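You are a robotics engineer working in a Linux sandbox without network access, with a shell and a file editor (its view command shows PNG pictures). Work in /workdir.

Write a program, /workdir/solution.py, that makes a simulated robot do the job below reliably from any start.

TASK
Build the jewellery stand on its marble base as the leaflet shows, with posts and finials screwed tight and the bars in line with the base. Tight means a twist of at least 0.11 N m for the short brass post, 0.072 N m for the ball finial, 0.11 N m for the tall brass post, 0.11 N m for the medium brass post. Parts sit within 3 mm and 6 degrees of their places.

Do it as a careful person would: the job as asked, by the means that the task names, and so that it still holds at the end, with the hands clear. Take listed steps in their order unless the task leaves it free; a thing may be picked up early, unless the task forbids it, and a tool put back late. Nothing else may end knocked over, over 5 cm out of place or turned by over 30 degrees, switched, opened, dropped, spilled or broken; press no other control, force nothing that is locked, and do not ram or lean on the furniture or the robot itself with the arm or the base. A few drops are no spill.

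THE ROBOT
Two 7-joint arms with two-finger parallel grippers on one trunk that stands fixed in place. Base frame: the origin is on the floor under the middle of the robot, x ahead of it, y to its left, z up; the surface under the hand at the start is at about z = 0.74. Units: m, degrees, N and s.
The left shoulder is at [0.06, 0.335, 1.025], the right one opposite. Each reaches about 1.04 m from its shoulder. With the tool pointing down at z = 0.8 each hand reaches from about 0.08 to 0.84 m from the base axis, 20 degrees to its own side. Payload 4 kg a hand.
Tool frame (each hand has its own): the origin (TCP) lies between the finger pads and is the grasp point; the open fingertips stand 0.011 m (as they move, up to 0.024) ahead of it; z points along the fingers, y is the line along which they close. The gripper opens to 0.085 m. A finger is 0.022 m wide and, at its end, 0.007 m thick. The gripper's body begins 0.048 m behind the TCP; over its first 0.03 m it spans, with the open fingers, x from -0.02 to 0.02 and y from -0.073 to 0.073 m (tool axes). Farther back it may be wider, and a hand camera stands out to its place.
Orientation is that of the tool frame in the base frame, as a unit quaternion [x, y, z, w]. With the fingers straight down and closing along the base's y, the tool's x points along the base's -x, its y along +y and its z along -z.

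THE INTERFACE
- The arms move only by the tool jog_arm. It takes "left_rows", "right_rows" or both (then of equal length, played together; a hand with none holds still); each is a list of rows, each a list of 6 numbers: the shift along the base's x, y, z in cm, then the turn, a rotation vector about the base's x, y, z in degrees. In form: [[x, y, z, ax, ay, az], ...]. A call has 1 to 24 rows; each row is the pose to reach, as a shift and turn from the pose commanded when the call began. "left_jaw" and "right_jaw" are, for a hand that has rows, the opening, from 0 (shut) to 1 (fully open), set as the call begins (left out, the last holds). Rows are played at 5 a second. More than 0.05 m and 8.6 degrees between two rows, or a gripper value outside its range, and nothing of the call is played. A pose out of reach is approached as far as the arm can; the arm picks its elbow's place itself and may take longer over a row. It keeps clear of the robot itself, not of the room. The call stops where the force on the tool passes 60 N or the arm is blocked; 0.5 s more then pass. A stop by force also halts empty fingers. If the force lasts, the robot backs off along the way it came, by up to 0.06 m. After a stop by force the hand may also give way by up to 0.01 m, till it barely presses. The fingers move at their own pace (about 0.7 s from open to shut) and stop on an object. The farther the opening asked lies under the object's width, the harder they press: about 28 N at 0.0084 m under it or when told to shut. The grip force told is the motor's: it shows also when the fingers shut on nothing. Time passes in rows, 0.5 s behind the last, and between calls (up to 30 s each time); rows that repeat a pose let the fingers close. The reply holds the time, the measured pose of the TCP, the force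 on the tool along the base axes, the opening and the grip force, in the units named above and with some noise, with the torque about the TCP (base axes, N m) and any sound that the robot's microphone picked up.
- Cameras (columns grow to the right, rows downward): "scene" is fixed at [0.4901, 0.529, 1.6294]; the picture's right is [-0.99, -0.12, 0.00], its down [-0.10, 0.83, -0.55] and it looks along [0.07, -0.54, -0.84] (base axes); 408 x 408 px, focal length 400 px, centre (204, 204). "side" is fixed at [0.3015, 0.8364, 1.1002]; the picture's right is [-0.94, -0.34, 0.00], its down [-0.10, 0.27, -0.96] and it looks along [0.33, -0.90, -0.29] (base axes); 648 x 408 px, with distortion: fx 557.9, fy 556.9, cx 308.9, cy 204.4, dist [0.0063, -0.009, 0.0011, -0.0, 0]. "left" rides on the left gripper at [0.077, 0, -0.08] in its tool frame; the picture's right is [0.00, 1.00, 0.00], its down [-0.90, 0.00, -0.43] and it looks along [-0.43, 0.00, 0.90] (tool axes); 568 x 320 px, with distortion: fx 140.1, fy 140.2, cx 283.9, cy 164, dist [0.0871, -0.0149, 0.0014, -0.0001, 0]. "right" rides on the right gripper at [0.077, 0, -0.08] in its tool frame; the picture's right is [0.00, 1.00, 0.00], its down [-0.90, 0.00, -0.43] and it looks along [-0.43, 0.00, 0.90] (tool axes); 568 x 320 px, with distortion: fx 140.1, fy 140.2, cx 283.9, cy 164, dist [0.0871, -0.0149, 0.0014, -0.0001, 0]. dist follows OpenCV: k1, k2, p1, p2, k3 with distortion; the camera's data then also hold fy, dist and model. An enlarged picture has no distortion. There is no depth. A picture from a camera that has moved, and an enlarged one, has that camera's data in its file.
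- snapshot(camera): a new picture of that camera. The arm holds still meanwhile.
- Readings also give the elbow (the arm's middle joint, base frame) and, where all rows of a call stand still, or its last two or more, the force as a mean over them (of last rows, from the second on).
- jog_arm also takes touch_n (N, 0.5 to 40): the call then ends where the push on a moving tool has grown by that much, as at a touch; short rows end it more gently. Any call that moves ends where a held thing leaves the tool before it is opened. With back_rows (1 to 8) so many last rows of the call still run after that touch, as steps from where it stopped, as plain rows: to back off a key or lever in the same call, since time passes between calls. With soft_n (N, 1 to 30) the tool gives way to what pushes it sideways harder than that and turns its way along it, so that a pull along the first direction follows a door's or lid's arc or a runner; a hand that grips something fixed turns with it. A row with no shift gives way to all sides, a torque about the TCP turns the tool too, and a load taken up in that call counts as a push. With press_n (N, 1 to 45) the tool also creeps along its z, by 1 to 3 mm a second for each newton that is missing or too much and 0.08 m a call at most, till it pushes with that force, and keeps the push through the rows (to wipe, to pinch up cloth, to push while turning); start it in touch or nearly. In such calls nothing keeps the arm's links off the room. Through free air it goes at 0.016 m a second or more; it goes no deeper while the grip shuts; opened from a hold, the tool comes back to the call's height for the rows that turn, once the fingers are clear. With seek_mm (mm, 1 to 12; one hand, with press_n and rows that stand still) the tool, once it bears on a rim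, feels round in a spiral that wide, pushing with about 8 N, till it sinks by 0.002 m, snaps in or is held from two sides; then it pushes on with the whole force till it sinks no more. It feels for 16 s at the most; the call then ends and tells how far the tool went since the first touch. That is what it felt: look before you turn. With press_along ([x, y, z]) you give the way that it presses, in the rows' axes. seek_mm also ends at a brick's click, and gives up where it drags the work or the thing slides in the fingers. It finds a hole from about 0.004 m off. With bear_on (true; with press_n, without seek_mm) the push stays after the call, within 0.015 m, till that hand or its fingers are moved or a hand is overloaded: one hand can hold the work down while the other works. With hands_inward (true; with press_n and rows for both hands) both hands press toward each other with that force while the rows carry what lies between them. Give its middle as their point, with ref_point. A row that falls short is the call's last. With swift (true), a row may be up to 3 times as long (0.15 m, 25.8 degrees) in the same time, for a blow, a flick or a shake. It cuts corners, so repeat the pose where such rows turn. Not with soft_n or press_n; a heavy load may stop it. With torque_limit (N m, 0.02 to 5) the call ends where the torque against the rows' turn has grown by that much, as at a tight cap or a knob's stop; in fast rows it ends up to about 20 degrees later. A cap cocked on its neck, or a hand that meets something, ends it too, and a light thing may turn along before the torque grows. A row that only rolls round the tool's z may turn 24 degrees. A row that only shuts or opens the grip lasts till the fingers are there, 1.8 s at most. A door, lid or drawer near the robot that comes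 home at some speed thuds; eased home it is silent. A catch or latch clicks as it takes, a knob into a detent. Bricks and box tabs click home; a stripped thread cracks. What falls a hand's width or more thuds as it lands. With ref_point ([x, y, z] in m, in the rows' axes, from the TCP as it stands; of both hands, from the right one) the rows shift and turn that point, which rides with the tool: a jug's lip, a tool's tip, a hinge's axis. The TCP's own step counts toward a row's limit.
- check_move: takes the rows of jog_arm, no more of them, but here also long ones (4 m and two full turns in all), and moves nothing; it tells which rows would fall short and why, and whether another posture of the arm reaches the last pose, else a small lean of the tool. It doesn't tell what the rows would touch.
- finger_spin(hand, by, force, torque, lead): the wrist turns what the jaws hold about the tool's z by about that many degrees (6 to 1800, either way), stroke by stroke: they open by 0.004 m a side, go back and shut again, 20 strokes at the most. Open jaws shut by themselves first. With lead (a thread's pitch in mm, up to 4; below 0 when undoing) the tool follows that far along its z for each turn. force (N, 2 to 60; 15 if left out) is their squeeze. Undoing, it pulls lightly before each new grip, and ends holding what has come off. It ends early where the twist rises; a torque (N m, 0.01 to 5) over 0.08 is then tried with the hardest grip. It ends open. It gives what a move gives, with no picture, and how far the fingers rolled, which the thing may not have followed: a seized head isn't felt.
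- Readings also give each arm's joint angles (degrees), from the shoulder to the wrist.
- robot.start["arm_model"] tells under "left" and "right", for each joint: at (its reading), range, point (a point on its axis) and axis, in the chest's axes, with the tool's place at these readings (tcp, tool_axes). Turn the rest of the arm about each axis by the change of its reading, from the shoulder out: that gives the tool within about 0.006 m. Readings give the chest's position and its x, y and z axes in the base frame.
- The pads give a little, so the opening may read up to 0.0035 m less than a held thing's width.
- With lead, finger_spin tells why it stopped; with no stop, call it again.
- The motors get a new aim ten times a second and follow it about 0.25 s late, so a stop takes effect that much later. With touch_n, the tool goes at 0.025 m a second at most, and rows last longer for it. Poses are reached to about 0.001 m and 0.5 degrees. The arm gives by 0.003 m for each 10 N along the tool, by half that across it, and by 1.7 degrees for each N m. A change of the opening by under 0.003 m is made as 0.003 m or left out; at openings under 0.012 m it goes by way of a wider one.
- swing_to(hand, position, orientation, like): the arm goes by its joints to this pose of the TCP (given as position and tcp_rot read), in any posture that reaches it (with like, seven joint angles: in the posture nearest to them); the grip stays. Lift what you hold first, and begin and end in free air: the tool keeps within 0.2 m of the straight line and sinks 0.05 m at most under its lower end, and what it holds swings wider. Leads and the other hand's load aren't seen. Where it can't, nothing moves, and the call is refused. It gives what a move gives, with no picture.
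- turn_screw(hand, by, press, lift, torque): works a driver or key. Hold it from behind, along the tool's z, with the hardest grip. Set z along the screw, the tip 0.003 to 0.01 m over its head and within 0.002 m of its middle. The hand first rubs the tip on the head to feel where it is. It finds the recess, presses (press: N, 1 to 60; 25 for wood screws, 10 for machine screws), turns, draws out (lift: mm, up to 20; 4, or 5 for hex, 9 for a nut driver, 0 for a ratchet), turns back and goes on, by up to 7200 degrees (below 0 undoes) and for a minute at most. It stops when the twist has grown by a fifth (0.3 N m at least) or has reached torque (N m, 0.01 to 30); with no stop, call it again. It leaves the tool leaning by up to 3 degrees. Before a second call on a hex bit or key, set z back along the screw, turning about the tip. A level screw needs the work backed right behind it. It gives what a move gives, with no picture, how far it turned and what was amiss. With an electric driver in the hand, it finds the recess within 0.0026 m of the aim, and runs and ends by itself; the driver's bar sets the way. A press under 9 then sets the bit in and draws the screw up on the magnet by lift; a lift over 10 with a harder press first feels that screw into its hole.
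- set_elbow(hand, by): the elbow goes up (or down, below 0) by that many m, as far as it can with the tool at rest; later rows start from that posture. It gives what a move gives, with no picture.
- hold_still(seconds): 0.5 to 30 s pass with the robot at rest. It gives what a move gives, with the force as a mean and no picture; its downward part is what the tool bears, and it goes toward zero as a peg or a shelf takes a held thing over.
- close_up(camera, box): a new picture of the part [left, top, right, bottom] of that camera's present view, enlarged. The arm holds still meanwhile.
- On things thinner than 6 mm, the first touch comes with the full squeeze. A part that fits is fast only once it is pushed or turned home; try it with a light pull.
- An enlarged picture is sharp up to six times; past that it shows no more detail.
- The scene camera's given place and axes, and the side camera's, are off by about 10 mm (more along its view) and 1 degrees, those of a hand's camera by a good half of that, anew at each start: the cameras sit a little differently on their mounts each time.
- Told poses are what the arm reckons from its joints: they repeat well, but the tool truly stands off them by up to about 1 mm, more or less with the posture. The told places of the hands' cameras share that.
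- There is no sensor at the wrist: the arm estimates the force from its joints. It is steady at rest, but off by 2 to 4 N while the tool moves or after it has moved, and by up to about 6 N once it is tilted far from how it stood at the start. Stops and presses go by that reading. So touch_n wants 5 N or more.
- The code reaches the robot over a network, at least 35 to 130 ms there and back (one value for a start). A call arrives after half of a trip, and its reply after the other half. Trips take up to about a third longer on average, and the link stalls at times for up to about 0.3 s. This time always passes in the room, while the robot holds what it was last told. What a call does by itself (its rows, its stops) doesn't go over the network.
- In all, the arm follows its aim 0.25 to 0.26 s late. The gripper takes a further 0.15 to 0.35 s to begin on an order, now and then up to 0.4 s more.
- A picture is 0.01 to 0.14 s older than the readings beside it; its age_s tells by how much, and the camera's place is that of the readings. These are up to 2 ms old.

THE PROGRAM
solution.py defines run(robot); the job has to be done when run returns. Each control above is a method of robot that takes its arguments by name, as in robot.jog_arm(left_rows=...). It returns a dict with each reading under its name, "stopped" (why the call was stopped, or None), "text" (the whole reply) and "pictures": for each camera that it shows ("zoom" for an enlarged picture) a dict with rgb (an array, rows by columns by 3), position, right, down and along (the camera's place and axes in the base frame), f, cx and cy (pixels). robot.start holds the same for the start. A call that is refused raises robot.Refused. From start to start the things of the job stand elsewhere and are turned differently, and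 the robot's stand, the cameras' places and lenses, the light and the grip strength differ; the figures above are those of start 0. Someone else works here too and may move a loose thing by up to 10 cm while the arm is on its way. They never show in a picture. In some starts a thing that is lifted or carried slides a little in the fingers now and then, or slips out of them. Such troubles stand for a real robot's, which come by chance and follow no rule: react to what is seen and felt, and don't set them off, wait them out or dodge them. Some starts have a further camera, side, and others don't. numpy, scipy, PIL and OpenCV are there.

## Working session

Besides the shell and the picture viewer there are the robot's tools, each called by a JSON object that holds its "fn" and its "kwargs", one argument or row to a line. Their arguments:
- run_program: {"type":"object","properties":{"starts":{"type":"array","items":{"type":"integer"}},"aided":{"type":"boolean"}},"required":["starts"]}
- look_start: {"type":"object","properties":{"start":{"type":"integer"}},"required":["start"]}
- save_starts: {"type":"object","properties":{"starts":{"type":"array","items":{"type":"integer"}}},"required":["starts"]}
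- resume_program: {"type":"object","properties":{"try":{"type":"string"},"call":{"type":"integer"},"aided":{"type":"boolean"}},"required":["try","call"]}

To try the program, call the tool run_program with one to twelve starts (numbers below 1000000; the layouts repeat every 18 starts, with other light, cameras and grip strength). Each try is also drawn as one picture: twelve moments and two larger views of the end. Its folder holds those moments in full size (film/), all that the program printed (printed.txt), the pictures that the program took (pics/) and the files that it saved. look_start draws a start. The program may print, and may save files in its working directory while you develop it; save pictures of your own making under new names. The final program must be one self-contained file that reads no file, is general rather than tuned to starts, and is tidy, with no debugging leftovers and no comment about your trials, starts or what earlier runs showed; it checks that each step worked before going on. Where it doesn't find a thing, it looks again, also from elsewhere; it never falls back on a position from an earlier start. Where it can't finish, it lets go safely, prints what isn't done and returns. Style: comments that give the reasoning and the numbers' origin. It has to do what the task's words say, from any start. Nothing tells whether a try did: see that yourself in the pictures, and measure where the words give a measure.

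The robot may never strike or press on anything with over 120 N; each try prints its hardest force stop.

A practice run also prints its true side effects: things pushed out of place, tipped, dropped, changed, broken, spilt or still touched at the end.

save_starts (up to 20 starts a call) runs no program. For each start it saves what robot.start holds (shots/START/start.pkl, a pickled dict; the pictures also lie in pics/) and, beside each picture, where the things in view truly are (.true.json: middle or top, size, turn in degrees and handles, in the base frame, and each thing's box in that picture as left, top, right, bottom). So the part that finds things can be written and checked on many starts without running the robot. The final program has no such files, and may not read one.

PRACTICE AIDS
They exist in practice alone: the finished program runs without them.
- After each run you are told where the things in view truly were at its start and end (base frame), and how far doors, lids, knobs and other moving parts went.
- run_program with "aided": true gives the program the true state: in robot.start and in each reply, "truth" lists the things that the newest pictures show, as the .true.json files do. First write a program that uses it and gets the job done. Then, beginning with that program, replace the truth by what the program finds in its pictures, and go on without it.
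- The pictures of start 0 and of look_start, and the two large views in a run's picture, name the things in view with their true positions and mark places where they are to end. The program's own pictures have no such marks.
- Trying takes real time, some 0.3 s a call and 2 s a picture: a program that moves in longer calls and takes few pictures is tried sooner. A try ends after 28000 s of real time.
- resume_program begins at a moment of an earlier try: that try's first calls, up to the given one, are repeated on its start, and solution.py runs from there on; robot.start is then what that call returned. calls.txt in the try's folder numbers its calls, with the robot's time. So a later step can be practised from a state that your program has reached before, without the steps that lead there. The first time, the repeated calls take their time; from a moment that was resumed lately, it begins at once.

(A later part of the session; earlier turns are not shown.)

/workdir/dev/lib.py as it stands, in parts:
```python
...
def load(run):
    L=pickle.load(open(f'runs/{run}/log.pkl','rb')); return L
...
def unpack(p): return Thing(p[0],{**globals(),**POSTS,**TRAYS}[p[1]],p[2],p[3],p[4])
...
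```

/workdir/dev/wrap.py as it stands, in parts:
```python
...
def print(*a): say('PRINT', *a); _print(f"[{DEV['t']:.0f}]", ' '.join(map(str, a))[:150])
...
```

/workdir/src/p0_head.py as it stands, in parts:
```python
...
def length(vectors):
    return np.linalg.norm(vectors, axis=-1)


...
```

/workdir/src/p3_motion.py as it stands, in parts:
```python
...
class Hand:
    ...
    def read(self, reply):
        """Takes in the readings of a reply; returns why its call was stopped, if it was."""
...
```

```bash
cd /workdir && sed -n 321,625p src/p4_job.py
```

```text
        """A few places on the table before the marble, where both hands reach, the freest first."""
        points = grid(self.marble.foot * [1, 1, 0] + [-0.14, 0, TABLE], (0.02, 0.15), 0.02).reshape(-1, 3)
        free = np.min([thing.gap(points + 5 * MM * UP) for thing in self.things(part)], 0).clip(max=0.08)
        order = np.argsort(0.1 * length(points - part.foot) - free)
        return [part.at(points[index], self.marble.turn) for index in order if free[index] > 0.04][::6]

    def shift(self, part, spot):
        hand, grip, yaw = self.fetch(part, spot)
        self.set_down(hand, self.lower(hand, spot, yaw, grip.slack), spot)

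    def set_aside(self, part):
        """Stands a part on a free spot, from where it can be gripped anew. One that lies awkwardly is first laid there."""
        spots = self.free_spots(part)
        if not part.upright and not any(self.plan(part, spot) for spot in spots[:2]):
            for spot, heading in product(spots, (0, 180, 45, -45, 135, -135, 90, -90)):
                laid = spot.copy()
                laid.turn = turned("ZY", [heading, part.shape.lying[0]])
                laid.foot = spot.foot - laid.turn @ part.shape.middle
                laid.foot[2] += TABLE - laid.bottom
                if self.plan(laid, spot) and self.plan(part, laid):
                    self.shift(part, laid)
                    break
        spot = next((spot for spot in spots if self.plan(part, spot)), None)
        if not spot:
            raise Trouble(f"no hand can take the {part.name} from where it is")
        self.shift(part, spot)

    def thread_holds(self, hand, yaw):
        """Starts the load's thread and tries it with a light pull; the marble would lift at 14 N."""
        hand.jog(hand.rows(self.lower(hand, hand.carried(), yaw - np.linspace(0, FIRST_TURN, 7)[1:])))
        level = hand.pose[2]
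        hand.move(raised(hand.pose, 3.5 * MM), touch_n=TOUCH)
        return hand.pose[2] - level < 1.7 * MM

    def seat(self, part, onto, rise):
        """The part as it comes to rest on another thing, which is this far below it once any thread is turned home."""
        return part.at(onto.foot + UP * (rise + part.shape.thread * MM), self.marble.turn)

    def insert(self, hand, onto, rise, yaw):
        """Lowers the load onto a pin or into a ring, by sight and then by feel. Returns whether it belongs there."""
        def short():
            return hand.carried().foot[2] - seat.foot[2]

        part, seat = self.held, self.seat(self.held, onto, rise)
        there = [thing for thing in self.things(self.marble) if length((thing.foot - seat.foot)[:2]) < 0.01]
        entry = max(thing.top for thing in there) - seat.foot[2]
        for attempt in range(4):
            self.look_at(hand, onto, raised(self.lower(hand, seat, yaw), entry + 0.015), *self.posts)
            seat = self.seat(part, onto, rise)
            self.travel(hand, raised(self.lower(hand, seat, yaw), entry + 0.015))
            self.follow_load(hand, 0.7 * MM if attempt else 2 * MM)
            pose = self.lower(hand, seat, yaw)
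            hand.go(raised(pose, entry + 5 * MM), touch_n=TOUCH)
            for _ in range(2):  # the force reading can mimic a touch
                if not hand.move(raised(pose, -5 * MM), touch_n=TOUCH) or short() < 1.5 * MM:
                    break
            # A part that is halfway down its pin is on it; a thread is known by its hold alone.
            if attempt and short() > (-2.5 * MM if part.shape.thread else entry / 2):
                hand.jog([[0] * 6] * 3, press_n=10, seek_mm=5, press_along=[0, 0, -1])
            too_deep = short() < -2.5 * MM
            if self.thread_holds(hand, yaw) if part.shape.thread else short() < entry / 2:
                return True
            hand.go(raised(hand.pose, entry + 0.015 - short()), 0.02)
            if too_deep:
                return False
        raise Trouble(f"the {part.name} does not go onto the {onto.name}")

    def sits(self, part, seat):
        """Whether the part, as last seen, is at its seat. Its pin leaves it 1.5 mm of play; the rest is for the eye."""
        return part.upright and length(part.foot - seat.foot) < 4 * MM

    def mount(self, part, onto, rise=0):
        """Brings a part to its seat. Returns False, with the part back where it was, if its thread does not take there."""
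        if part in self.mounted:
            return True
        self.due = part, self.seat(part, onto, rise)
        if self.sits(*self.due):
            hand = self.hands[int(part.foot[1] < 0)]
            near = hovering(holding(part.foot, 180, 0, 0 * UP), part, hand.width)
        else:
            if not part.upright or not self.plan(*self.due):
                self.set_aside(part)
            hand, _, yaw = self.fetch(*self.due)
            if not self.insert(hand, onto, rise, yaw):
                self.set_down(hand, self.origin, part)
                return False
            self.let_go(hand, self.seat(part, onto, rise))
            near = hand.pose
        self.look_at(hand, part, near)
        if not self.sits(part, self.seat(part, onto, rise)):
            raise Trouble(f"the {part.name} does not sit on the {onto.name}")
        self.mounted.append(part)
        self.due = None
        return True

    # --- Screwing

    def stroke_for(self, part, level):
        """The hand that can turn a part down to a level by the longest strokes, and the yaws between which it can."""
        room, yaws, found = Room(self.things(part), MARBLE_TOP), np.arange(-90, 451, 5), []
        poses = raised(Grip(part).picking(yaws), level - part.foot[2])
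        # A ball can be turned with the hand leaning by 3 degrees, which adds 15 mm of reach; a post cannot.
        gain = 15 * MM * (part.shape is FINIAL)
        for hand in self.hands:
            free = hand.reach(raised(poses, part.shape.thread * MM)) > 3 * MM - gain
            free &= hand.reach(hand.eased(poses)) > 0
            for lift in (0, 0.02, 0.045):
                free[free] = room.clearance(hand.eased(raised(poses, lift))[free], part.shape.width + PLAY) > 6 * MM
            for arc in ndimage.find_objects(ndimage.label(free)[0]):
                first, last = yaws[arc][[-1, 0]]
                found.append((first - last + 30 * (not hand.parked), hand, first, last))
        if not found or max(found, key=lambda arc: arc[0])[0] < 90:
            raise Trouble(f"no hand has room to turn the {part.name}")
        return max(found, key=lambda arc: arc[0])[1:]

    def straddle(self, hand, part, yaw):
        """Sets the open fingers round a mounted part, on its axis."""
        width, grip = part.shape.width + PLAY, Grip(part)
        hand.open_to(width)
        self.look_at(hand, part, hovering(grip.picking(yaw), part, width))
        pose = grip.picking(yaw)
        self.travel(hand, hovering(pose, part, width))
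        hand.go(raised(pose, 4 * MM), touch_n=TOUCH)
        hand.go(pose)
        return pose

    def is_tight(self, hand, torques, **options):
        """Twists what the fingers straddle; true once it resists with one of these torques."""
        start = hand.pose.copy()
        for torque in torques:
            stopped = hand.read(self.robot.finger_spin(hand=hand.side, by=40, lead=1.0, torque=torque, **options))
            hand.go(start)
            if stopped and "torque asked" in stopped:
                return True
        return False

    def screw(self, part, level, torques, **options):
        """Turns a part down its thread in strokes, as far as it is still above a level, and proves it tight."""
        hand, first, last = self.stroke_for(part, level)
        pose = self.straddle(hand, part, first)
        degrees = round(360 * (part.foot[2] - level) / MM)
        for _ in range(6):
            strokes = int(np.ceil(degrees / (first - last)))
            for _ in range(strokes):
                hand.open_to(0)
                if not hand.grips(part.shape):
                    raise Trouble(f"the fingers did not meet the {part.name}")
                sink = np.clip(part.foot[2] - level, 0, degrees / strokes / 360 * MM)
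                hand.roll(-degrees / strokes, sink)
                pose, part.foot = raised(pose, -sink), part.foot - UP * sink
                hand.open_to(part.shape.width + PLAY)
                hand.roll(max(first - hand.pose[3] - 8, 1))  # the rest of the way back also centres the hand again
                hand.go(pose)
            if self.is_tight(hand, torques, **options):
                self.tight.add(part)
                return hand.go(hovering(pose, part, hand.width), 0.02)
            degrees = 120  # the pads have slipped
        raise Trouble(f"the {part.name} does not come tight")

    def look_at_bar(self, bar, finial):
        """Finds by how many degrees a mounted bar is out of line with the marble."""
        hand, yaw, _ = self.stroke_for(finial, finial.foot[2])
        near, views, fits = hovering(Grip(finial).picking(yaw), finial, hand.width), [], []
        for pose in hand.lookouts(bar, near, Room(self.things())):
            self.travel(hand, pose)
            views.append(hand.view(bar.placed(lathe((55, 0), (55, 20)))))
        for yaw in range(-80, 90, 16):
            seen = bar.at(bar.foot, turned("z", self.marble.yaw + yaw))
            confirmed, shown = fit(seen, views, shifts(*MM * np.eye(3)) + turns(0.2 * UP), self.things(bar, self.marble))
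            fits.append((confirmed.sum() / max(shown.sum(), 1), seen.turn))
        share, turn = max(fits, key=lambda each: each[0])
        if share < CONFIRMED:
            raise Trouble("the bar is not to be seen on its post")
        bar.turn = turn
        return wrapped(bar.yaw - self.marble.yaw, 180)

    def square(self, bar):
        """Pinches a bar beside its finial, so that the pads turn it in line with the marble."""
        width, room, aim, found = 0.07, Room(self.things(bar), MARBLE_TOP), bar.at(bar.foot, self.marble.turn), []
        for hand, side, tilt in product(self.hands, (-1, 1), (0, -8, 8, -16, 16)):
            grip = Grip(aim, tilt, side * 26 * MM)
            poses = grip.picking(grip.yaws(aim))
            found += [(gap - 3 * MM * hand.parked - 0.2 * MM * abs(tilt), hand, pose)
                      for gap, pose in zip(room_for(hand, poses, room, width), poses) if gap > TIGHT]
        if not found:
            raise Trouble("no hand has room to turn the bar")
        _, hand, pose = max(found, key=lambda way: way[0])
        hand.open_to(width)
        self.travel(hand, raised(pose, 0.06))
        hand.go(pose, touch_n=TOUCH)
        hand.open_to(BAR.width - 2 * MM)
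        hand.open_to(BAR.width + PLAY)
        bar.turn = aim.turn
        hand.go(raised(pose, 0.06), 0.02)

    # --- The leaflet's steps

    def fit_post(self, post, collar):
        if not self.mount(post, collar, COLLAR.height):
            raise Trouble(f"the thread of the {post.name} does not take")
        # 0.11 N m is asked for; on the smooth shaft the pads slip at about 0.15.
        self.screw(post, collar.top, (0.135, 0.118))

    def fit_bar(self, bar, post):
        self.mount(bar, post, post.shape.height - SPIGOT)

    def fit_finial(self, index):
        post = self.posts[index]
        end = Thing("post's end", SPIGOT_END, "brass", post.foot + UP * (post.shape.height - SPIGOT_END.height))
        # A finial whose thread does not take on this post is put back, and the next loose one is tried.
        loose = [place for place, finial in enumerate(self.finials) if finial not in self.mounted]
        for _ in self.finials:
            if self.mount(self.finials[index], end):
                return self.secure(index)
            for place, other in zip(loose, loose[1:]):
                self.finials[place], self.finials[other] = self.finials[other], self.finials[place]
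        raise Trouble(f"no finial's thread takes on the {post.name}")

    def secure(self, index):
        """Tightening a finial drags its bar round, and turning the bar back loosens the finial: both till both hold."""
        post, bar, finial = self.posts[index], self.bars[index], self.finials[index]
        for _ in range(6):
            if finial not in self.tight:
                # 0.072 N m is asked for; on the ball the pads slip at about 0.2.
                self.screw(finial, post.top - SPIGOT_END.height, (0.15, 0.15, 0.1), force=60)
            if abs(self.look_at_bar(bar, finial)) < 3:  # half of what the task allows
                return
            self.tight.discard(finial)
            self.square(bar)
        raise Trouble(f"the bar on the {post.name} does not stay in line")

    def stand_up(self):
        """Parts that lie are stood up first, while no post is in the way of a slanting hand."""
        for part in self.parts:
            if not part.upright:
                self.set_aside(part)

    def steps(self):
        sides = ("left", "middle", "right")
        # A lower post goes first, so that the hand's camera can sweep over it.
        rising = np.argsort([post.shape.height for post in self.posts])
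        yield "finding the parts and standing them up", self.stand_up
        for side, collar, stud in zip(sides, self.collars, self.studs):
            yield f"the {side} collar", partial(self.mount, collar, stud)
        for index in rising:
            yield f"the {self.posts[index].name}, tight", partial(self.fit_post, self.posts[index], self.collars[index])
        for side, bar, post in zip(sides, self.bars, self.posts):
            yield f"the {side} bar", partial(self.fit_bar, bar, post)
        for index in rising:
            yield f"the {sides[index]} finial, tight and with its bar in line", partial(self.fit_finial, index)
        for cone, peg in zip(self.cones, self.pegs):
            yield f"the {cone.name}", partial(self.mount, cone, peg)
        yield "the pot", partial(self.mount, self.pot, self.ring)
        yield "the lid", partial(self.mount, self.lid, self.pot, POT.height - LID_PLUG)
        for index in (2, 1, 0):
            yield f"the last check of the {sides[index]} bar", partial(self.secure, index)
        yield "taking the hands away", self.park

    def park(self):
        for hand in self.hands:
            self.travel(hand, hand.parking)

    def free_hands(self):
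        """After a trouble: puts a load back where it was taken, opens the fingers and lifts them."""
        for hand in self.hands:
            if hand.load:
                level = hand.pose[2]
                hand.move(raised(hand.pose, 0.025), touch_n=10)
                if hand.pose[2] > level + 5 * MM:
                    self.set_down(hand, self.origin, self.held)
                else:  # a thread has taken it
                    self.let_go(hand, hand.carried())
            elif not hand.parked:
                if hand.width < 0.08:
                    hand.open_to(hand.width + PLAY)
                hand.move(raised(hand.pose, 0.04), 0.02)
        self.held = None

    def do(self, step):
        """Does a step; after a trouble it frees the hands, finds everything anew and tries again."""
        for attempt in range(ATTEMPTS):
            try:
                if attempt:
                    self.free_hands()
                if attempt or not self.calibrated:
                    self.survey()
                step()
                return True
            except (Trouble, self.robot.Refused) as trouble:
                print(f"Trouble: {trouble}.")
        return False


def run(robot):
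    job = Job(robot)
    steps = list(job.steps())
    while steps and job.do(steps[0][1]):
        steps.pop(0)
    if not steps:
        print("The stand is built.")
        return
    print("Not done: " + "; ".join(name for name, _ in steps) + ".")
    for leave in (job.free_hands, job.park):
        with suppress(Trouble, robot.Refused):
            leave()
```

```bash
cd /workdir && cat dev/wrap.py dev/mk.py dev/lib.py dev/ed.py dev/v11.py dev/k1.py dev/k2.py dev/v12.py; ls runs runs/024* | head -80
```

```text
# ================= development wrapper =================
import pickle, time, traceback, os
np.set_printoptions(precision=4, suppress=True, linewidth=220)
DEV = dict(calls=[], fits=[], n=0, t=0, truth={}, zoom=0, job=None)
LOG = open('log.txt', 'w'); _print = print
def say(*a): _print(f"[{DEV['n']:4d} {DEV['t']:6.1f}]", *a, flush=True, file=LOG)
def print(*a): say('PRINT', *a); _print(f"[{DEV['t']:.0f}]", ' '.join(map(str, a))[:150])
class Spy:
    def __init__(s, robot): s.robot, s.start, s.Refused = robot, robot.start, robot.Refused
    def __getattr__(s, name):
        def call(**k):
            try: r = getattr(s.robot, name)(**k)
            except s.Refused as e: say('REFUSED', name, k, e); raise
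            DEV['n'] += 1; DEV['t'] = r.get('t', DEV['t'])
            if name == 'close_up':
                DEV['zoom'] += 1; r['pictures']['zoom']['index'] = DEV['zoom']; DEV['truth'] = r.get('truth') or []
            else:
                extra = [l for l in r['text'].split('\n') if not l.startswith(('left_', 'right_', 'chest', 't:', 'left joints', 'right joints'))]
                extra = ' | '.join(l for l in extra if l.strip())
                extra = extra.split('; the commanded')[0].replace('the force on the tool changed by as much as was asked', 'TOUCH')
                if extra and ('touch' not in extra or 'sound' in extra or DEV.get('loud')): say('   ', extra[:160], *[(r[h + '_position'], r[h + '_force']) for h in ('left', 'right') if h + '_rows' in k])
            DEV['calls'].append((name, k, {a: b for a, b in r.items() if a not in ('pictures', 'text')}, DEV['job'] and [h.load and pack(h.load) for h in DEV['job'].hands]))
            return r
        return call
_vinit = View.__init__
def vinit(s, camera, picture, blinds=()):
    _vinit(s, camera, picture, blinds); s.meta = {a: b for a, b in picture.items() if a != 'rgb'}; s.truth = DEV['truth']; s.rgb0 = picture['rgb']
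    DEV.setdefault('views', {})[picture['index']] = s
View.__init__ = vinit
def pack(t): return (t.name, next((k for k, v in {**globals(), **POSTS, **TRAYS}.items() if v is t.shape), None), t.colour, t.foot, t.turn)
def true_of(thing, truth):
    key = {'collar': 'collar', 'bar': 'bar', 'finial': 'finial'}.get(thing.name, thing.name.split()[0] if 'post' in thing.name else thing.name.split()[-1])
    c = [t for t in truth if key in t['name'] and (key != 'pot' or 'lid' not in t['name'])]
    return min(c, key=lambda t: length(t['centre'] - thing.middle)) if c else None
def err(thing, truth):
    t = true_of(thing, truth)
    return '' if not t else f"err {((thing.middle - t['centre']) * 1000).round(1)}" + (f" tilt {t['tilt']}" if t['tilt'] else '') + (f" yaw {t['yaw']}" if thing.shape is BAR else '')
_fit = fit
def fit(thing, views, freedom, others=(), reaches=(5, 3, 1.5, 1)):
    before = thing.copy(); r = _fit(thing, views, freedom, others, reaches)
    who = traceback.extract_stack(limit=2)[0].name
    if who in ('look_at', 'look_at_load', 'look_at_bar', 'settle_marble'):
        DEV['fits'].append(dict(who=who, n=DEV['n'], before=pack(before), after=pack(thing), views=[v.meta['index'] for v in views], freedom=freedom, others=[pack(o) for o in others], r=r))
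        if who != 'look_at_bar':
            say(f"  {who[5:]} {thing.name} z{views[-1].meta['index']}", (r[0] / np.maximum(r[1], 1)).round(2), r[1], 'moved', ((thing.middle - before.middle) * 1000).round(1), err(thing, views[-1].truth))
    return r
def traced(cls, name, after):
    f = getattr(cls, name)
    def g(s, *a, **k):
        r = f(s, *a, **k); after(s, r, *a); return r
    setattr(cls, name, g)
traced(Job, 'fetch', lambda s, r, part, seat: say('FETCHED', part.name, r[0].side, 'tilt', r[1].tilt, 'shift', r[1].shift, 'yaw', round(r[0].pose[3]), r[2], 'w', r[0].width))
traced(Job, 'insert', lambda s, r, hand, onto, rise, yaw: say('INSERTED', r, ((hand.carried().foot - s.seat(s.held, onto, rise).foot) * 1000).round(1)))
traced(Job, 'thread_holds', lambda s, r, *a: say('  holds', r))
traced(Job, 'is_tight', lambda s, r, *a: say('  tight', r))
traced(Job, 'stroke_for', lambda s, r, *a: say('  stroke', r[0].side, r[1:]))
traced(Job, 'look_at_bar', lambda s, r, bar, finial: say('  skew', round(r, 1), err(bar, DEV['truth'])))
def surveyed(s, r):
    T = [t for v in list(DEV['views'].values())[-30:] for t in v.truth][::-1]
    say('SURVEY', s.marble.foot[:2], round(s.marble.yaw, 1), [(t.name, t.foot[:2].round(3).tolist(), round(t.yaw)) for t in s.fixtures])
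    say('  ', '; '.join(f"{p.name}{'' if p.upright else ' LYING'} {err(p, T)}" for p in s.parts if p not in s.mounted and (not p.upright or T and true_of(p, T) and length(p.middle - true_of(p, T)['centre']) > .003)))
traced(Job, 'survey', surveyed)
def state(job):
    return dict(things=[(t.foot, t.turn) for t in (job.marble, *job.studs, *job.pegs, job.ring, *job.parts)], fixtures=[pack(t) for t in job.fixtures],
                mounted=[job.parts.index(p) for p in job.mounted], tight=[job.parts.index(p) for p in job.tight], finials=[job.parts.index(p) for p in job.finials],
                cams=[(h.camera.offset, h.camera.white) for h in job.hands], lens=[{**h.lens, 'rgb': None} for h in job.hands], mounts=[(h.mount_place, h.mount_axes) for h in job.hands], step=DEV.get('step', 0), n=DEV['n'])
_do = Job.do
def do(s, step):
    DEV['step'] = DEV.get('step', 0) + 1; DEV['job'] = s
    if DEV['step'] < DEV.get('skip', 0):
        if not s.calibrated: s.survey()
        return True
    if DEV['step'] > DEV.get('until', 99): return False
    s.robot.hold_still(seconds=0.5); DEV.setdefault('states', {})[DEV['step']] = state(s)
    say('STEP', DEV['step'], list(s.steps())[DEV['step'] - 1][0]); return _do(s, step)
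Job.do = do
_run = run
def run(robot):
    spy = Spy(robot); t0 = time.process_time()
    if 'RESUME' in globals():
        S = pickle.loads(__import__('base64').b64decode(RESUME)); DEV['skip'] = S['step']
        spy.start = {**robot.start, 'pictures': {side: {**l, 'rgb': np.zeros((320, 568, 3), np.uint8)} for side, l in zip(('left', 'right'), S['lens'])}}
        _survey = Job.survey
        def restore(job):
            Job.survey = _survey; job.calibrated = True
            for t, (foot, turn) in zip((job.marble, *job.studs, *job.pegs, job.ring, *job.parts), S['things']): t.foot, t.turn = foot, turn
            job.fixtures = [Thing(n, {**globals(), **TRAYS}[k], c, f, R) for n, k, c, f, R in S['fixtures']]
            job.tight |= {job.parts[i] for i in S.get('tight', [])}
            job.mounted += [job.parts[i] for i in S['mounted']]; job.finials[:] = [job.parts[i] for i in S['finials']]
            for h, (o, w), m in zip(job.hands, S['cams'], S['mounts']): h.camera.offset, h.camera.white = o, w; h.mount_place, h.mount_axes = m
        Job.survey = restore
    try: _run(spy)
    except Exception: print(traceback.format_exc()[-150:]); say(traceback.format_exc())
    finally:
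        views = {i: dict(meta=v.meta, blinds=v.blinds, offset=v.camera.offset, white=v.camera.white, truth=v.truth, png=cv2.imencode('.png', v.rgb0)[1]) for i, v in DEV.get('views', {}).items()}
        pickle.dump(dict(calls=DEV['calls'], fits=DEV['fits'], views=views, states=DEV.get('states')), open('log.pkl', 'wb'))
        say('cpu', round(time.process_time() - t0))
# mk.py [until=N] [resume=RUN:STEP] [plain]
import sys,glob,pickle,base64
a=dict(x.split('=') if '=' in x else (x,1) for x in sys.argv[1:])
s='\n\n'.join(open(f).read().strip('\n')+'\n' for f in sorted(glob.glob('src/p*.py')))
if 'plain' not in a:
    s+=open('dev/wrap.py').read()
    if 'until' in a: s+=f"DEV['until']={a['until']}\n"
    if 'extra' in a: s+=open(a['extra']).read()
    if 'resume' in a:
        run,step=a['resume'].split(':'); S=pickle.load(open(f'runs/{run}/log.pkl','rb'))['states'][int(step)]
        s+=f"RESUME={base64.b64encode(pickle.dumps(S))!r}\n"; print('resume at call',S['n'])
open('solution.py','w').write(s); compile(s,'solution.py','exec')
import sys,glob,pickle,time
for f in sorted(glob.glob('src/p*.py')): exec(compile(open(f).read(),f,'exec'))
np.set_printoptions(precision=3,suppress=True,linewidth=200)
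def load(run):
    L=pickle.load(open(f'runs/{run}/log.pkl','rb')); return L
def mkview(L,i):
    d=L['views'][i]; c=Camera(); c.offset,c.white=d['offset'],d['white']
    v=View(c,{**d['meta'],'rgb':cv2.imdecode(d['png'],1)},d['blinds']); v.truth=d['truth']; return v
def unpack(p): return Thing(p[0],{**globals(),**POSTS,**TRAYS}[p[1]],p[2],p[3],p[4])
def montage(ims,out,cols=3,scale=1):
    ims=[cv2.resize(np.ascontiguousarray(i),None,fx=scale,fy=scale,interpolation=cv2.INTER_AREA) for i in ims]; ims+=[ims[0]*0]*(-len(ims)%cols)
    cv2.imwrite(out,np.vstack([np.hstack(ims[i:i+cols]) for i in range(0,len(ims),cols)])[...,::-1])
def draw(v,things,col=(255,0,0),im=None):
    im=v.rgb.copy() if im is None else im
    for t in things:
        p,_=outline(v,t,v.hidden())
        for x,y in v.pixels(p).round().astype(int): im[y,x]=col
    return im
class _R:
    Refused=KeyError
    start=pickle.load(open('shots/0/start.pkl','rb'))
def restore(S):
    job=Job(_R); job.calibrated=True
    for t,(foot,turn) in zip((job.marble,*job.studs,*job.pegs,job.ring,*job.parts),S['things']): t.foot,t.turn=foot,turn
    job.fixtures=[unpack(p) for p in S['fixtures']]; job.mounted+=[job.parts[i] for i in S['mounted']]; job.finials[:]=[job.parts[i] for i in S['finials']]
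    return job
def sub(f,a,b):
    f=f if '/' in f else {'h':'src/p0_head.py','t':'src/p1_things.py','v':'src/p2_vision.py','m':'src/p3_motion.py','j':'src/p4_job.py'}[f]
    s=open(f).read(); assert s.count(a)==1,(f,a,s.count(a)); open(f,'w').write(s.replace(a,b))
def cut(f,a,b,new):
    f=f if '/' in f else {'h':'src/p0_head.py','t':'src/p1_things.py','v':'src/p2_vision.py','m':'src/p3_motion.py','j':'src/p4_job.py'}[f]
    s=open(f).read(); assert s.count(a)==1,(f,a,s.count(a)); i=s.index(a); k=s.index(b,i+1) if b else len(s); open(f,'w').write(s[:i]+new+s[k:])
# full survey offline on logged views
exec(open('dev/lib.py').read())
import types
def true_of(thing, truth):
    key = {'collar': 'collar', 'bar': 'bar', 'finial': 'finial'}.get(thing.name, thing.name.split()[0] if 'post' in thing.name else thing.name.split()[-1])
    c = [t for t in truth if key in t['name'] and (key != 'pot' or 'lid' not in t['name'])]
    return min(c, key=lambda t: length(t['centre'] - thing.middle)) if c else None
_far=fit_at_rest; TR=[]
def fit_at_rest(t,*a): r=_far(t,*a); TR.append(f"{t.name[:4]}{'' if t.upright else '~'}{r[0].sum()/max(r[1].sum(),1):.2f}"); return r
for run in sys.argv[1:]:
    L=load(run); t0=time.time(); TR.clear()
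    job=Job(types.SimpleNamespace(start=pickle.load(open('shots/0/start.pkl','rb'))))
    V={i:mkview(L,i) for i in range(1,27)}
    for i,v in V.items(): v.camera=job.hands[int(6<i<20)].camera; v.correct(v.camera.offset)
    def cal(hand,ov):
        views=[V[i] for i in (range(13,20) if hand.side=='right' else range(20,27))]
        assert calibrate(hand.camera,views+[v for v in ov if v.camera is hand.camera],job.marble); return views
    job.calibrate=cal; views=[V[i] for i in range(1,13)]
    job.place_marble(views); t1=time.time(); job.fixtures=find_fixtures(views,job.marble); t2=time.time()
    try: job.place_parts(views,False)
    except Trouble as e: print(e)
    T=[t for v in views for t in v.truth]
    print(run,job.marble.foot,round(job.marble.yaw,2),[(t.name,t.foot[:2].round(3).tolist(),round(t.yaw)) for t in job.fixtures],'cpu',np.diff([t0,t1,t2,time.time()]).round())
    print('   ',' '.join(TR)); print('   ',' '.join(f"{p.name[:4]}{((p.middle-true_of(p,T)['centre'])*1000).round().astype(int)}" for p in job.parts if p.foot is not None))
# kinematic stand-in: tests planning on all layouts
import sys,glob,pickle,time,json
for f in sorted(glob.glob('src/p*.py')): exec(compile(open(f).read(),f,'exec'))
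np.set_printoptions(precision=3,suppress=True,linewidth=200)
class Fake:
    class Refused(Exception): pass
    def __init__(s,n):
        s.start=pickle.load(open(f'shots/{n}/start.pkl','rb')); s.r={k:v for k,v in s.start.items() if k!='pictures'}; s.t=0; s.calls=0; s.pics=0; s.clamp=None
    def jog_arm(s,**k):
        h=s.job.hands[0 if 'left_rows' in k else 1]; sd=h.side; rows=np.array(k[sd+'_rows']); assert len(rows)<=24
        row=rows[-1]; p=h.pose[:3]+row[:3]/100; R=Rotation.from_rotvec(row[3:],degrees=True).as_matrix()@h.axes; s.r['stopped']=None
        s.t+=len(rows)*.2+.65; s.calls+=1
        if 'touch_n' in k:
            s.t+=max(0,length(row[:3])/2.5-len(rows)*.2)
            if h.load and row[2]<0 and s.clamp is not None:
                z=(p+R@h.load.foot)[2]
                if z<s.clamp: p[2]+=s.clamp-z; s.r['stopped']='touch'
            if h.load and 0<row[2]<.5: p=h.pose[:3]; s.r['stopped']='touch'
        yaw=h.pose[3]+ (row[5] if abs(row[5])>170 else wrapped(Rotation.from_matrix(R@DOWN).as_euler('ZYX',degrees=True)[0]-h.pose[3]))
        s.r[sd+'_position']=p; s.r[sd+'_tcp_rot']=Rotation.from_matrix(R).as_quat(); s.r[sd+'_joint angles']=[0]*6+[h.sign*(azimuth(p-h.shoulder)+180-yaw)]
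        if sd+'_jaw' in k:
            w=k[sd+'_jaw']*.085; s.t+=.8
            if w==0: c=p+R[:,2]*.012; w=min(s.job.parts,key=lambda t:t.gap(c)).shape.width
            s.r[sd+'_grip_width']=w
        return s.r
    def finger_spin(s,**k): s.t+=11; return {**s.r,'stopped':'torque asked'}
    def close_up(s,camera,box):
        s.pics+=1; assert 0<=box[0]<box[2]<=568 and 0<=box[1]<box[3]<=320,box
        return dict(pictures=dict(zoom=s.start['pictures'][camera]))
def layout(job,n):
    T={}
    for f in glob.glob(f'shots/{n}/pics/*.true.json'):
        for t in json.load(open(f))['things']: T[tuple(t['centre'])]=t
    T=list(T.values()); get=lambda w:[t for t in T if w in t['name']]
    bars=sorted(get('walnut'),key=lambda t:t['centre'][0]); d=np.round((np.median([b['centre'] for b in bars],0)-[.555,-.27,.761])/.05)*.05
    job.move_marble(Thing('m',MARBLE,'white',np.array([.573,.01,.76])+d)); job.calibrated=True
    def put(p,t): p.foot=np.array([*t['centre'][:2],t['foot_top_z'][0]])
    C=sorted(get('collar'),key=lambda t:-t['centre'][1]); c=np.array([t['centre'] for t in C]); ty=azimuth(c[0]-c[-1])-90; R=turned('z',ty); mid=c.mean(0)*[1,1,0]+[0,0,.745]
    for i in range(3): job.collars[i].foot=mid+R@[0,.06-.06*i,0]; job.finials[i].foot=mid+R@[.08,.06-.06*i,0]
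    for p in job.posts: put(p,get(p.name.split()[0])[0])
    for p,t in zip(job.bars,bars): put(p,t); p.turn=turned('z',t['yaw']+90)
    for p,t in zip(job.cones,sorted(get('cone'),key=lambda t:t['centre'][1])):
        put(p,t)
        if abs(t['tilt'])>30: p.turn=turned('ZY',[float(sys.argv[2]) if len(sys.argv)>2 else {2:100,7:135}[n],104.4]); p.foot=np.array(t['centre'])-p.turn@CONE.middle; p.foot[2]+=TABLE-p.bottom
    put(job.lid,get('lid')[0]); put(job.pot,[t for t in get('pot') if 'lid' not in t['name']][0])
    job.fixtures=[Thing('tray',TRAYS['blue'],'blue',mid*[1,1,0]+R@[.08,0,.74],R),Thing('tray',TRAYS['dark'],'dark',np.array([.62,-.27,.74])+d),Thing('leaflet',LEAFLET,'white',np.array([(.785 if n in (2,7) else .765)+d[0],.01+d[1],.74]))]
    return [p.name for p in job.parts if p.foot is None],d
def fit(thing,views,*a,**k): return np.array([50]*len(views)),np.array([50]*len(views))
def calibrate(*a): return True
_ins=Job.insert
def ins(s,hand,onto,rise,yaw):
    s.robot.clamp=onto.foot[2]+rise+s.held.shape.thread*MM; r=_ins(s,hand,onto,rise,yaw); s.robot.clamp=None; return r
Job.insert=ins
_plan=Job.fetch
def fetch(s,part,seat):
    r=_plan(s,part,seat); h,g,y=r; room=Room(s.things(),.76)
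    OUT.append(f"{part.name[:3]}:{h.side[0]}{g.tilt}"+(f"s{g.shift*1000:.0f}" if g.shift else '')+(f">{g.last_tilt:.0f}" if g.last_tilt!=g.tilt else '')+''); return r
Job.fetch=fetch
_sf=Job.stroke_for
def sf(s,p,q): r=_sf(s,p,q); w=f"[{r[0].side[0]}{r[1]-r[2]}]"; OUT[-1]==w or OUT.append(w); return r
Job.stroke_for=sf
_lb=Job.look_at_bar
def lb(s,b,f):
    _lb(s,b,f); k=0 if getattr(b,'q',0) else -18; b.turn=turned('z',k); b.q=1; return k
Job.look_at_bar=lb
for n in eval(sys.argv[1]):
    OUT=[]; rob=Fake(n); job=rob.job=Job(rob); t=time.time()
    try:
        job.overview(False); print(n,layout(job,n))
        for h in job.hands[::-1]: job.calibrate(h,[])
        for name,step in job.steps():
            step()
        job.park()
    except Trouble as e: print('TROUBLE',name,e)
    print('  ',' '.join(OUT)); print('   sim',round(rob.t),'calls',rob.calls,'pics',rob.pics,'cpu',round(time.time()-t),flush=True)
# plans the stand-up of a lying part from many places
src=open('dev/k1.py').read(); exec(src[:src.index('for n in eval')])
rng=np.random.default_rng(int(sys.argv[1])); which=sys.argv[2]
for trial in range(int(sys.argv[3])):
    n=int(rng.integers(18)) if trial>3 else 2
    OUT=[]; rob=Fake(n); job=rob.job=Job(rob); t=time.time(); a=sys.argv; sys.argv=a[:1]; layout(job,n); sys.argv=a
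    for h in job.hands: h.go(h.parking)
    p={'cone':job.cones[2],'post':job.posts[trial%3],'finial':job.finials[0],'pot':job.pot}[which]; hd=rng.uniform(-180,180)
    while True:
        c=np.array([.749,-.095,0]) if trial<=3 and which=='cone' else np.array([rng.uniform(.4,.8),rng.uniform(-.42,.42),0])
        p.turn=turned('ZY',[hd,p.shape.lying[0]]); p.foot=c-p.turn@p.shape.middle; p.foot[2]+=floor_under(c,[job.marble,*job.fixtures])-p.bottom
        if trial<=3 and which=='cone' or min(o.gap(p.placed(p.shape.cloud)+[0,0,.002]).min() for o in job.things(p,job.marble))>.012 and (job.marble.gap(p.placed(p.shape.cloud)).min()>.012 or p.bottom>.759): break
    try: job.set_aside(p)
    except Trouble as e: OUT.append('TROUBLE '+str(e))
    print(n,p.name,c[:2].round(3),round(hd),' '.join(OUT),'cpu',round(time.time()-t),flush=True)
exec(open('dev/lib.py').read())
from collections import defaultdict
out=defaultdict(list)
for run in sys.argv[1:]:
    L=load(run); first=None
    for f in L['fits']:
        if f['who']!='look_at_load': continue
        r=next(c[2] for c in L['calls'][:f['n']][::-1] if 'left_position' in c[2])
        side=L['calls'][f['n']-1][1]['camera']; A=Rotation.from_quat(r[side+'_tcp_rot']).as_matrix()
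        b,a=unpack(f['before']),unpack(f['after'])
        d=(a.foot-b.foot)@A*1000; lateral=(a.foot-b.foot)*1000
        if L['calls'][f['n']-2][1].get(side+'_jaw')==0: first=d
        else:
            e=d-first; out[a.name.split()[-1]].append((e[0],e[2],f['r'][0][0]/f['r'][1][0]))
            if np.abs(e).max()>1.2: print(run,f['n'],a.name,e.round(1))
for k,v in out.items(): v=np.array(v); print(k,len(v),'mean',v.mean(0).round(2),'sd',v.std(0).round(2),'min share',v[:,2].min().round(2))
runs:
002_start0
003_start13
004_start0
005_start0
006_start0
007_start0
008_start0
009_start0
010_start0
011_start0
012_start0
013_start0
014_start0
015_start0
016_start0
018_start2
019_start10
019_start19
019_start23
019_start27
019_start33
019_start38
019_start47
019_start7
020_start21
021_start21
022_start20
022_start22
022_start31
022_start36
023_start20
023_start22
023_start31
023_start36
024_start55
024_start57
024_start59
024_start60
024_start61
024_start62
024_start63
024_start64
024_start65
024_start66
024_start68
024_start69

runs/024_start55:
calls.txt
film
film.png
log.txt
pics
printed.txt
solution.py

runs/024_start57:
calls.txt
film
film.png
log.pkl
log.txt
pics
printed.txt
solution.py

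runs/024_start59:
calls.txt
film
film.png
log.pkl
log.txt
pics
printed.txt
solution.py

runs/024_start60:
calls.txt
film
```

```bash
cd /workdir && cat runs/024_start55/log.txt runs/024_start55/printed.txt; tail -5 runs/024_start55/calls.txt; ls runs/024_start55/pics | head -8; cat runs/024_start69/log.txt runs/024_start69/printed.txt; cat runs/024_start55/pics/$(ls runs/024_start55/pics | grep zoom | grep -v true | grep json | head -1)
cat >> dev/v11.py <<'E'
    import resource; print('   rss MB',resource.getrusage(resource.RUSAGE_SELF).ru_maxrss/1024)
E
python dev/v11.py 024_start59
```

```text
[   1    1.1] STEP 1 finding the parts and standing them up
[  60   84.0]   e_marble brass z26 [0.93 0.99 0.97 0.98 0.97 0.95 0.86 0.93 0.95 0.99 0.91 0.96 0.94 0.97] [265 236 228 238 181 213 241 281 111 112 191 201 157 147] moved [3.  0.2 0. ] err [  43.2 -213.1   18.5]
56 80.3 s close_up
57 82.1 s jog_arm
58 82.2 s close_up
59 84.0 s jog_arm
60 84.2 s close_up
000_left.json
000_left.png
000_right.json
000_right.png
000_scene.json
000_scene.png
000_side.json
000_side.png
[   1    1.1] STEP 1 finding the parts and standing them up
[  59   79.8]   e_marble brass z26 [0.84 0.98 0.95 0.97 0.98 0.97 0.92 0.96 0.98 0.97 0.91 0.96 0.96 0.99] [219 183 223 248 185 181 243 262 112 103 174 204 153 150] moved [ 4.9 -0.4  0. ] err [  20.2 -214.2   18.5]
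{"position": [0.6895, 0.4495, 1.0934], "right": [-0.0033, -1.0, 0.0021], "down": [-0.9714, 0.0038, 0.2375], "along": [-0.2375, -0.0013, -0.9714], "f": 263.4, "cx": 285.0, "cy": 242.3, "age_s": 0.044}024_start59 [0.573 0.01  0.76 ] -0.05 [('tray', [0.618, 0.292], -3), ('tray', [0.62, -0.27], 1), ('leaflet', [0.785, 0.009], 0)] cpu [ 8.  6. 19.]
    fini0.82 fini0.72 fini0.82 coll0.85 coll0.84 coll0.86 teal0.97 crea0.98 bar0.90 pink0.99 bar0.86 pot0.84 bar0.95 shor0.80 tall0.95 medi0.91 lid0.95
    coll[1 0 0] coll[0 0 0] coll[0 0 0] shor[1 0 0] tall[0 0 1] medi[0 0 0] bar[-1  0  0] bar[0 0 0] bar[0 0 0] fini[0 0 0] fini[-1  0  0] fini[ -4 -59   0] pink[0 0 0] teal[0 0 0] crea[0 0 0] pot[0 0 0] lid[0 0 0]
   rss MB 1014.41015625
```

```bash
cd /workdir && cat > tmp/mem.py <<'E'
import sys,tracemalloc,resource
src=open('dev/v11.py').read()
pre,post=src.split('for run in sys.argv[1:]:')
exec(pre)
def watch(name):
    f=globals()[name]
    def g(*a,**k):
        tracemalloc.reset_peak(); b=tracemalloc.get_traced_memory()[0]; t=time.time(); r=f(*a,**k); print(name,'base',b>>20,'peak+',(tracemalloc.get_traced_memory()[1]-b)>>20,'rss',resource.getrusage(0).ru_maxrss>>10,'t',round(time.time()-t,1)); return r
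    globals()[name]=g
tracemalloc.start()
for n in 'find_marble calibrate find_fixtures find_parts'.split(): watch(n)
exec('for run in sys.argv[1:]:'+post)
E
python tmp/mem.py 024_start59
```

```text
find_marble base 88 peak+ 30 rss 265 t 1.3
calibrate base 92 peak+ 58 rss 299 t 3.5
calibrate base 92 peak+ 59 rss 301 t 4.1
find_marble base 92 peak+ 30 rss 301 t 1.4
find_fixtures base 89 peak+ 105 rss 342 t 6.5
find_parts base 89 peak+ 768 rss 1106 t 24.3
024_start59 [0.573 0.01  0.76 ] -0.05 [('tray', [0.618, 0.292], -3), ('tray', [0.62, -0.27], 1), ('leaflet', [0.785, 0.009], 0)] cpu [11.  7. 24.]
    fini0.82 fini0.72 fini0.82 coll0.85 coll0.84 coll0.86 teal0.97 crea0.98 bar0.90 pink0.99 bar0.86 pot0.84 bar0.95 shor0.80 tall0.95 medi0.91 lid0.95
    coll[1 0 0] coll[0 0 0] coll[0 0 0] shor[1 0 0] tall[0 0 1] medi[0 0 0] bar[-1  0  0] bar[0 0 0] bar[0 0 0] fini[0 0 0] fini[-1  0  0] fini[ -4 -59   0] pink[0 0 0] teal[0 0 0] crea[0 0 0] pot[0 0 0] lid[0 0 0]
   rss MB 1106.79296875
```

```bash
cd /workdir && cp -r src tmp/src_v3 && cat > tmp/f1.py <<'E'
exec(open('dev/lib.py').read())
from collections import defaultdict
rows=defaultdict(list)
for run in sorted(glob.glob('runs/02[34]_*/log.pkl')):
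    run=run.split('/')[1]; L=load(run); first=None
    for f in L['fits']:
        if f['who']!='look_at_load': continue
        r=next(c[2] for c in L['calls'][:f['n']][::-1] if 'left_position' in c[2])
        side=L['calls'][f['n']-1][1]['camera']; A=Rotation.from_quat(r[side+'_tcp_rot']).as_matrix()
        b,a=unpack(f['before']),unpack(f['after'])
        d=(a.foot-b.foot)@A*1000; sh=f['r'][0][0]/max(f['r'][1][0],1)
        T=[t for t in L['views'][f['views'][0]]['truth'] if a.name.split()[-1] in t['name']]
        t=min(T,key=lambda t:length(t['centre']-a.middle)) if T else None
        tr=(t['centre']-b.middle)@A*1000 if t and length(t['centre']-b.middle)<.02 else np.full(3,np.nan)
        if L['calls'][f['n']-2][1].get(side+'_jaw')==0: first=d,sh,f['r'][1][0],tr
        else:
            e=d-first[0]; te=tr-first[3]; rows[a.name.split()[-1]].append((first[1],first[2],sh,f['r'][1][0],e[0],e[2]))
            if np.abs(e).max()>1.3 or np.nan_to_num(np.abs(te)).max()>1.5: print(run[4:],f['n'],a.name,'seen',e[[0,2]].round(1),'true',te[[0,2]].round(1),'share',round(first[1],2),first[2],round(sh,2),f['r'][1][0])
for k,v in rows.items(): v=np.array(v); print(k,len(v),'median',np.median(v,0).round(2),'p10',np.percentile(v,10,axis=0).round(2))
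E
python tmp/f1.py
```

```text
start20 212 short post seen [1.  1.3] true [1.3 1.8] share 0.96 141 0.98 119
start20 332 tall post seen [-1.6 -0. ] true [-1.3  1.1] share 0.99 163 1.0 126
start22 183 collar seen [ 1.  -1.9] true [ 0.2 -0.9] share 0.57 142 0.94 136
start22 352 tall post seen [-1.9 -0.3] true [0.1 0.8] share 0.99 158 1.0 119
start22 474 bar seen [-0.1  1.7] true [0.6 1.2] share 0.99 106 0.96 105
start22 577 finial seen [ 0.8 -1.5] true [-0.   0.6] share 1.0 132 0.63 102
start22 995 teal cone seen [-0.8 -2.7] true [-0.5 -3.2] share 1.0 118 0.98 101
start31 298 tall post seen [-1.4 -0.3] true [-0.5  0. ] share 0.98 180 0.99 142
start31 393 bar seen [-0.1  1.6] true [-0.1 -0. ] share 1.0 109 0.92 103
start31 423 bar seen [-0.9  1.3] true [0.8 0.1] share 0.98 100 0.99 118
start36 957 pot seen [-0.5  2. ] true [0.1 0.2] share 0.97 77 0.92 144
start57 238 medium post seen [-1.4  0.6] true [0.7 0.8] share 0.96 145 1.0 111
start57 301 tall post seen [-2.2 -0.2] true [ 0.2 -0.9] share 0.97 169 0.91 129
start57 313 tall post seen [-1.9 -0.4] true [-0.3 -0.7] share 0.97 169 0.89 133
start57 471 bar seen [-0.2  2.4] true [-0.5  0.7] share 1.0 105 0.99 106
start57 498 finial seen [ 2.3 -4.6] true [0.7 0.7] share 0.95 120 0.62 123
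start59 176 short post seen [0.8 3.6] true [0.8 3.5] share 0.94 157 0.99 127
start59 841 pink cone seen [-0.9  0.7] true [ 0.6 -0.2] share 0.96 134 0.98 132
start60 110 collar seen [ 1.2 -0.8] true [ 1.  -1.5] share 0.94 143 1.0 124
start60 234 medium post seen [-2.1  1.2] true [-0.5 -0.6] share 0.81 142 0.44 43
start60 245 medium post seen [8.2 3.2] true [-6.1 -4.7] share 0.81 142 0.21 92
start61 316 tall post seen [-2.   0.6] true [-0.1  1. ] share 0.97 175 1.0 145
start61 327 tall post seen [-1.6 -0.1] true [-0.2  0. ] share 0.97 175 1.0 143
start61 389 bar seen [-1.6  0.5] true [-1.1 -0.9] share 0.99 106 0.99 108
start62 143 collar seen [ 0.6 -1.6] true [ 0.6 -0.4] share 0.91 145 0.96 129
start62 948 pot seen [-0.4  1.3] true [-0.2 -0.5] share 1.0 75 0.87 140
start62 986 lid seen [-1.7  1.5] true [-0.1  0.3] share 0.98 124 0.98 49
start63 214 short post seen [0.7 1.7] true [1. 3.] share 0.99 155 0.98 133
start63 402 bar seen [0.3 2.1] true [0.  1.8] share 1.0 107 1.0 114
start63 429 bar seen [-1.7  1. ] true [-0.8 -0.7] share 1.0 106 1.0 102
start65 335 tall post seen [-1.3 -0.5] true [0.2 0.2] share 0.96 183 0.93 152
start65 423 bar seen [0.7 2.5] true [0.6 3.2] share 1.0 107 1.0 111
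start65 854 pink cone seen [-1.7 -5.3] true [-1.9 -6.4] share 0.93 122 0.94 86
start66 112 collar seen [ 0.  -0.2] true [ 1.6 -0.3] share 0.93 143 1.0 128
start66 245 medium post seen [-1.2  2.3] true [1.7 3.3] share 0.99 148 1.0 100
start66 308 tall post seen [-0.5 -0.1] true [ 0.9 -0.6] share 0.96 170 1.0 136
start66 373 bar seen [-0.3  1.1] true [-0.2  0.1] share 1.0 109 0.95 110
start66 651 finial seen [-1.2  1.5] true [-0.1 -0. ] share 0.57 121 0.63 141
start68 302 tall post seen [1.2 0.6] true [-0.6  0.8] share 0.91 164 0.9 135
collar 42 median [  0.95 136.     1.   124.     0.39  -0.24] p10 [  0.89 129.1    0.96 118.    -0.32  -0.95]
post 46 median [  0.97 148.5    0.99 119.    -0.36   0.07] p10 [  0.85 118.5    0.89  82.5   -1.75  -0.26]
bar 39 median [  1.   105.     0.98 102.    -0.26   0.69] p10 [ 0.99 99.    0.91 92.   -1.    0.01]
finial 39 median [  0.98 132.     0.9   97.     0.05   0.1 ] p10 [  0.95 117.8    0.71  71.6   -0.5   -0.67]
cone 34 median [  0.95 132.5    0.96 132.    -0.32   0.07] p10 [  0.86 118.3    0.8  113.2   -0.98  -0.32]
pot 11 median [  1.   110.     0.92 142.    -0.37   0.59] p10 [  0.97  76.     0.89 141.    -0.63  -0.33]
lid 11 median [  0.98 122.     1.    49.    -0.38   0.3 ] p10 [  0.87 114.     0.98  44.    -0.95   0.13]
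```

```bash
cd /workdir && cat > tmp/f2.py <<'E'
exec(open('dev/lib.py').read())
for run in sorted(glob.glob('runs/0[12][0-9]_*/log.pkl')):
    run=run.split('/')[1]
    if not any('slipped out' in l for l in open(f'runs/{run}/log.txt')) if glob.glob(f'runs/{run}/log.txt') else not any('slipped out' in l for l in open(f'runs/{run}/printed.txt')): continue
    C=load(run)['calls']
    for i,c in enumerate(C):
        if c[0]=='jog_arm' and len(c)>3 and c[3]:
            for side,l in zip(('left','right'),c[3]):
                if l and side+'_rows' in c[1] and c[2][side+'_grip_width']<unpack(l).shape.width-.006:
                    k=max(j for j in range(i) if C[j][1].get(side+'_jaw')==0); p=next(C[j] for j in range(i-1,0,-1) if 't' in C[j][2] and 'left_position' in C[j][2])
                    print(run,l[0],'dt',round(p[2]['t']-C[k][2]['t'],1),round(c[2]['t']-C[k][2]['t'],1),'from',C[k][2][side+'_position'],p[2][side+'_position'],c[2][side+'_position'],c[2]['stopped'] and c[2]['stopped'][:50])
E
python tmp/f2.py; grep -h "PRINT Trouble" runs/02[2-4]*/log.txt | cut -c14-100 | sort | uniq -c
```

```text
023_start22 collar dt 2.1 3.5 from [0.5712, 0.179, 0.772] [0.5716, 0.1792, 0.8181] [0.5971, 0.0362, 0.8189] stopped in row 4 (right hand): the held thing left
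024_start57 bar dt 3.3 6.3 from [0.5585, -0.2188, 0.7798] [0.5593, -0.2174, 0.895] [0.5994, 0.1691, 0.8948] stopped in row 10 (left hand): the held thing left
024_start65 short post dt 0.0 1.8 from [0.7041, 0.3881, 0.8036] [0.7041, 0.3881, 0.8036] [0.7037, 0.388, 0.8343] stopped in row 2 (left hand): the held thing left 
024_start66 finial dt 1.7 3.3 from [0.6565, 0.3964, 0.7763] [0.656, 0.3967, 0.8067] [0.6559, 0.3964, 0.8972] stopped in row 3 (left hand): the held thing left 
      1  PRINT Trouble: no finial's thread takes on the short post.
      5  PRINT Trouble: no hand can take the medium post from where it is.
      1  PRINT Trouble: the bar slipped out of the fingers.
      2  PRINT Trouble: the collar is not where it was expected.
      4  PRINT Trouble: the fingers did not meet the finial.
      1  PRINT Trouble: the finial slipped out of the fingers.
      6  PRINT Trouble: the post's end is not where it was expected.
      1  PRINT Trouble: the pot is not where it was expected.
      1  PRINT Trouble: the short post slipped out of the fingers.
      1  PRINT Trouble: the thread of the medium post does not take.
```

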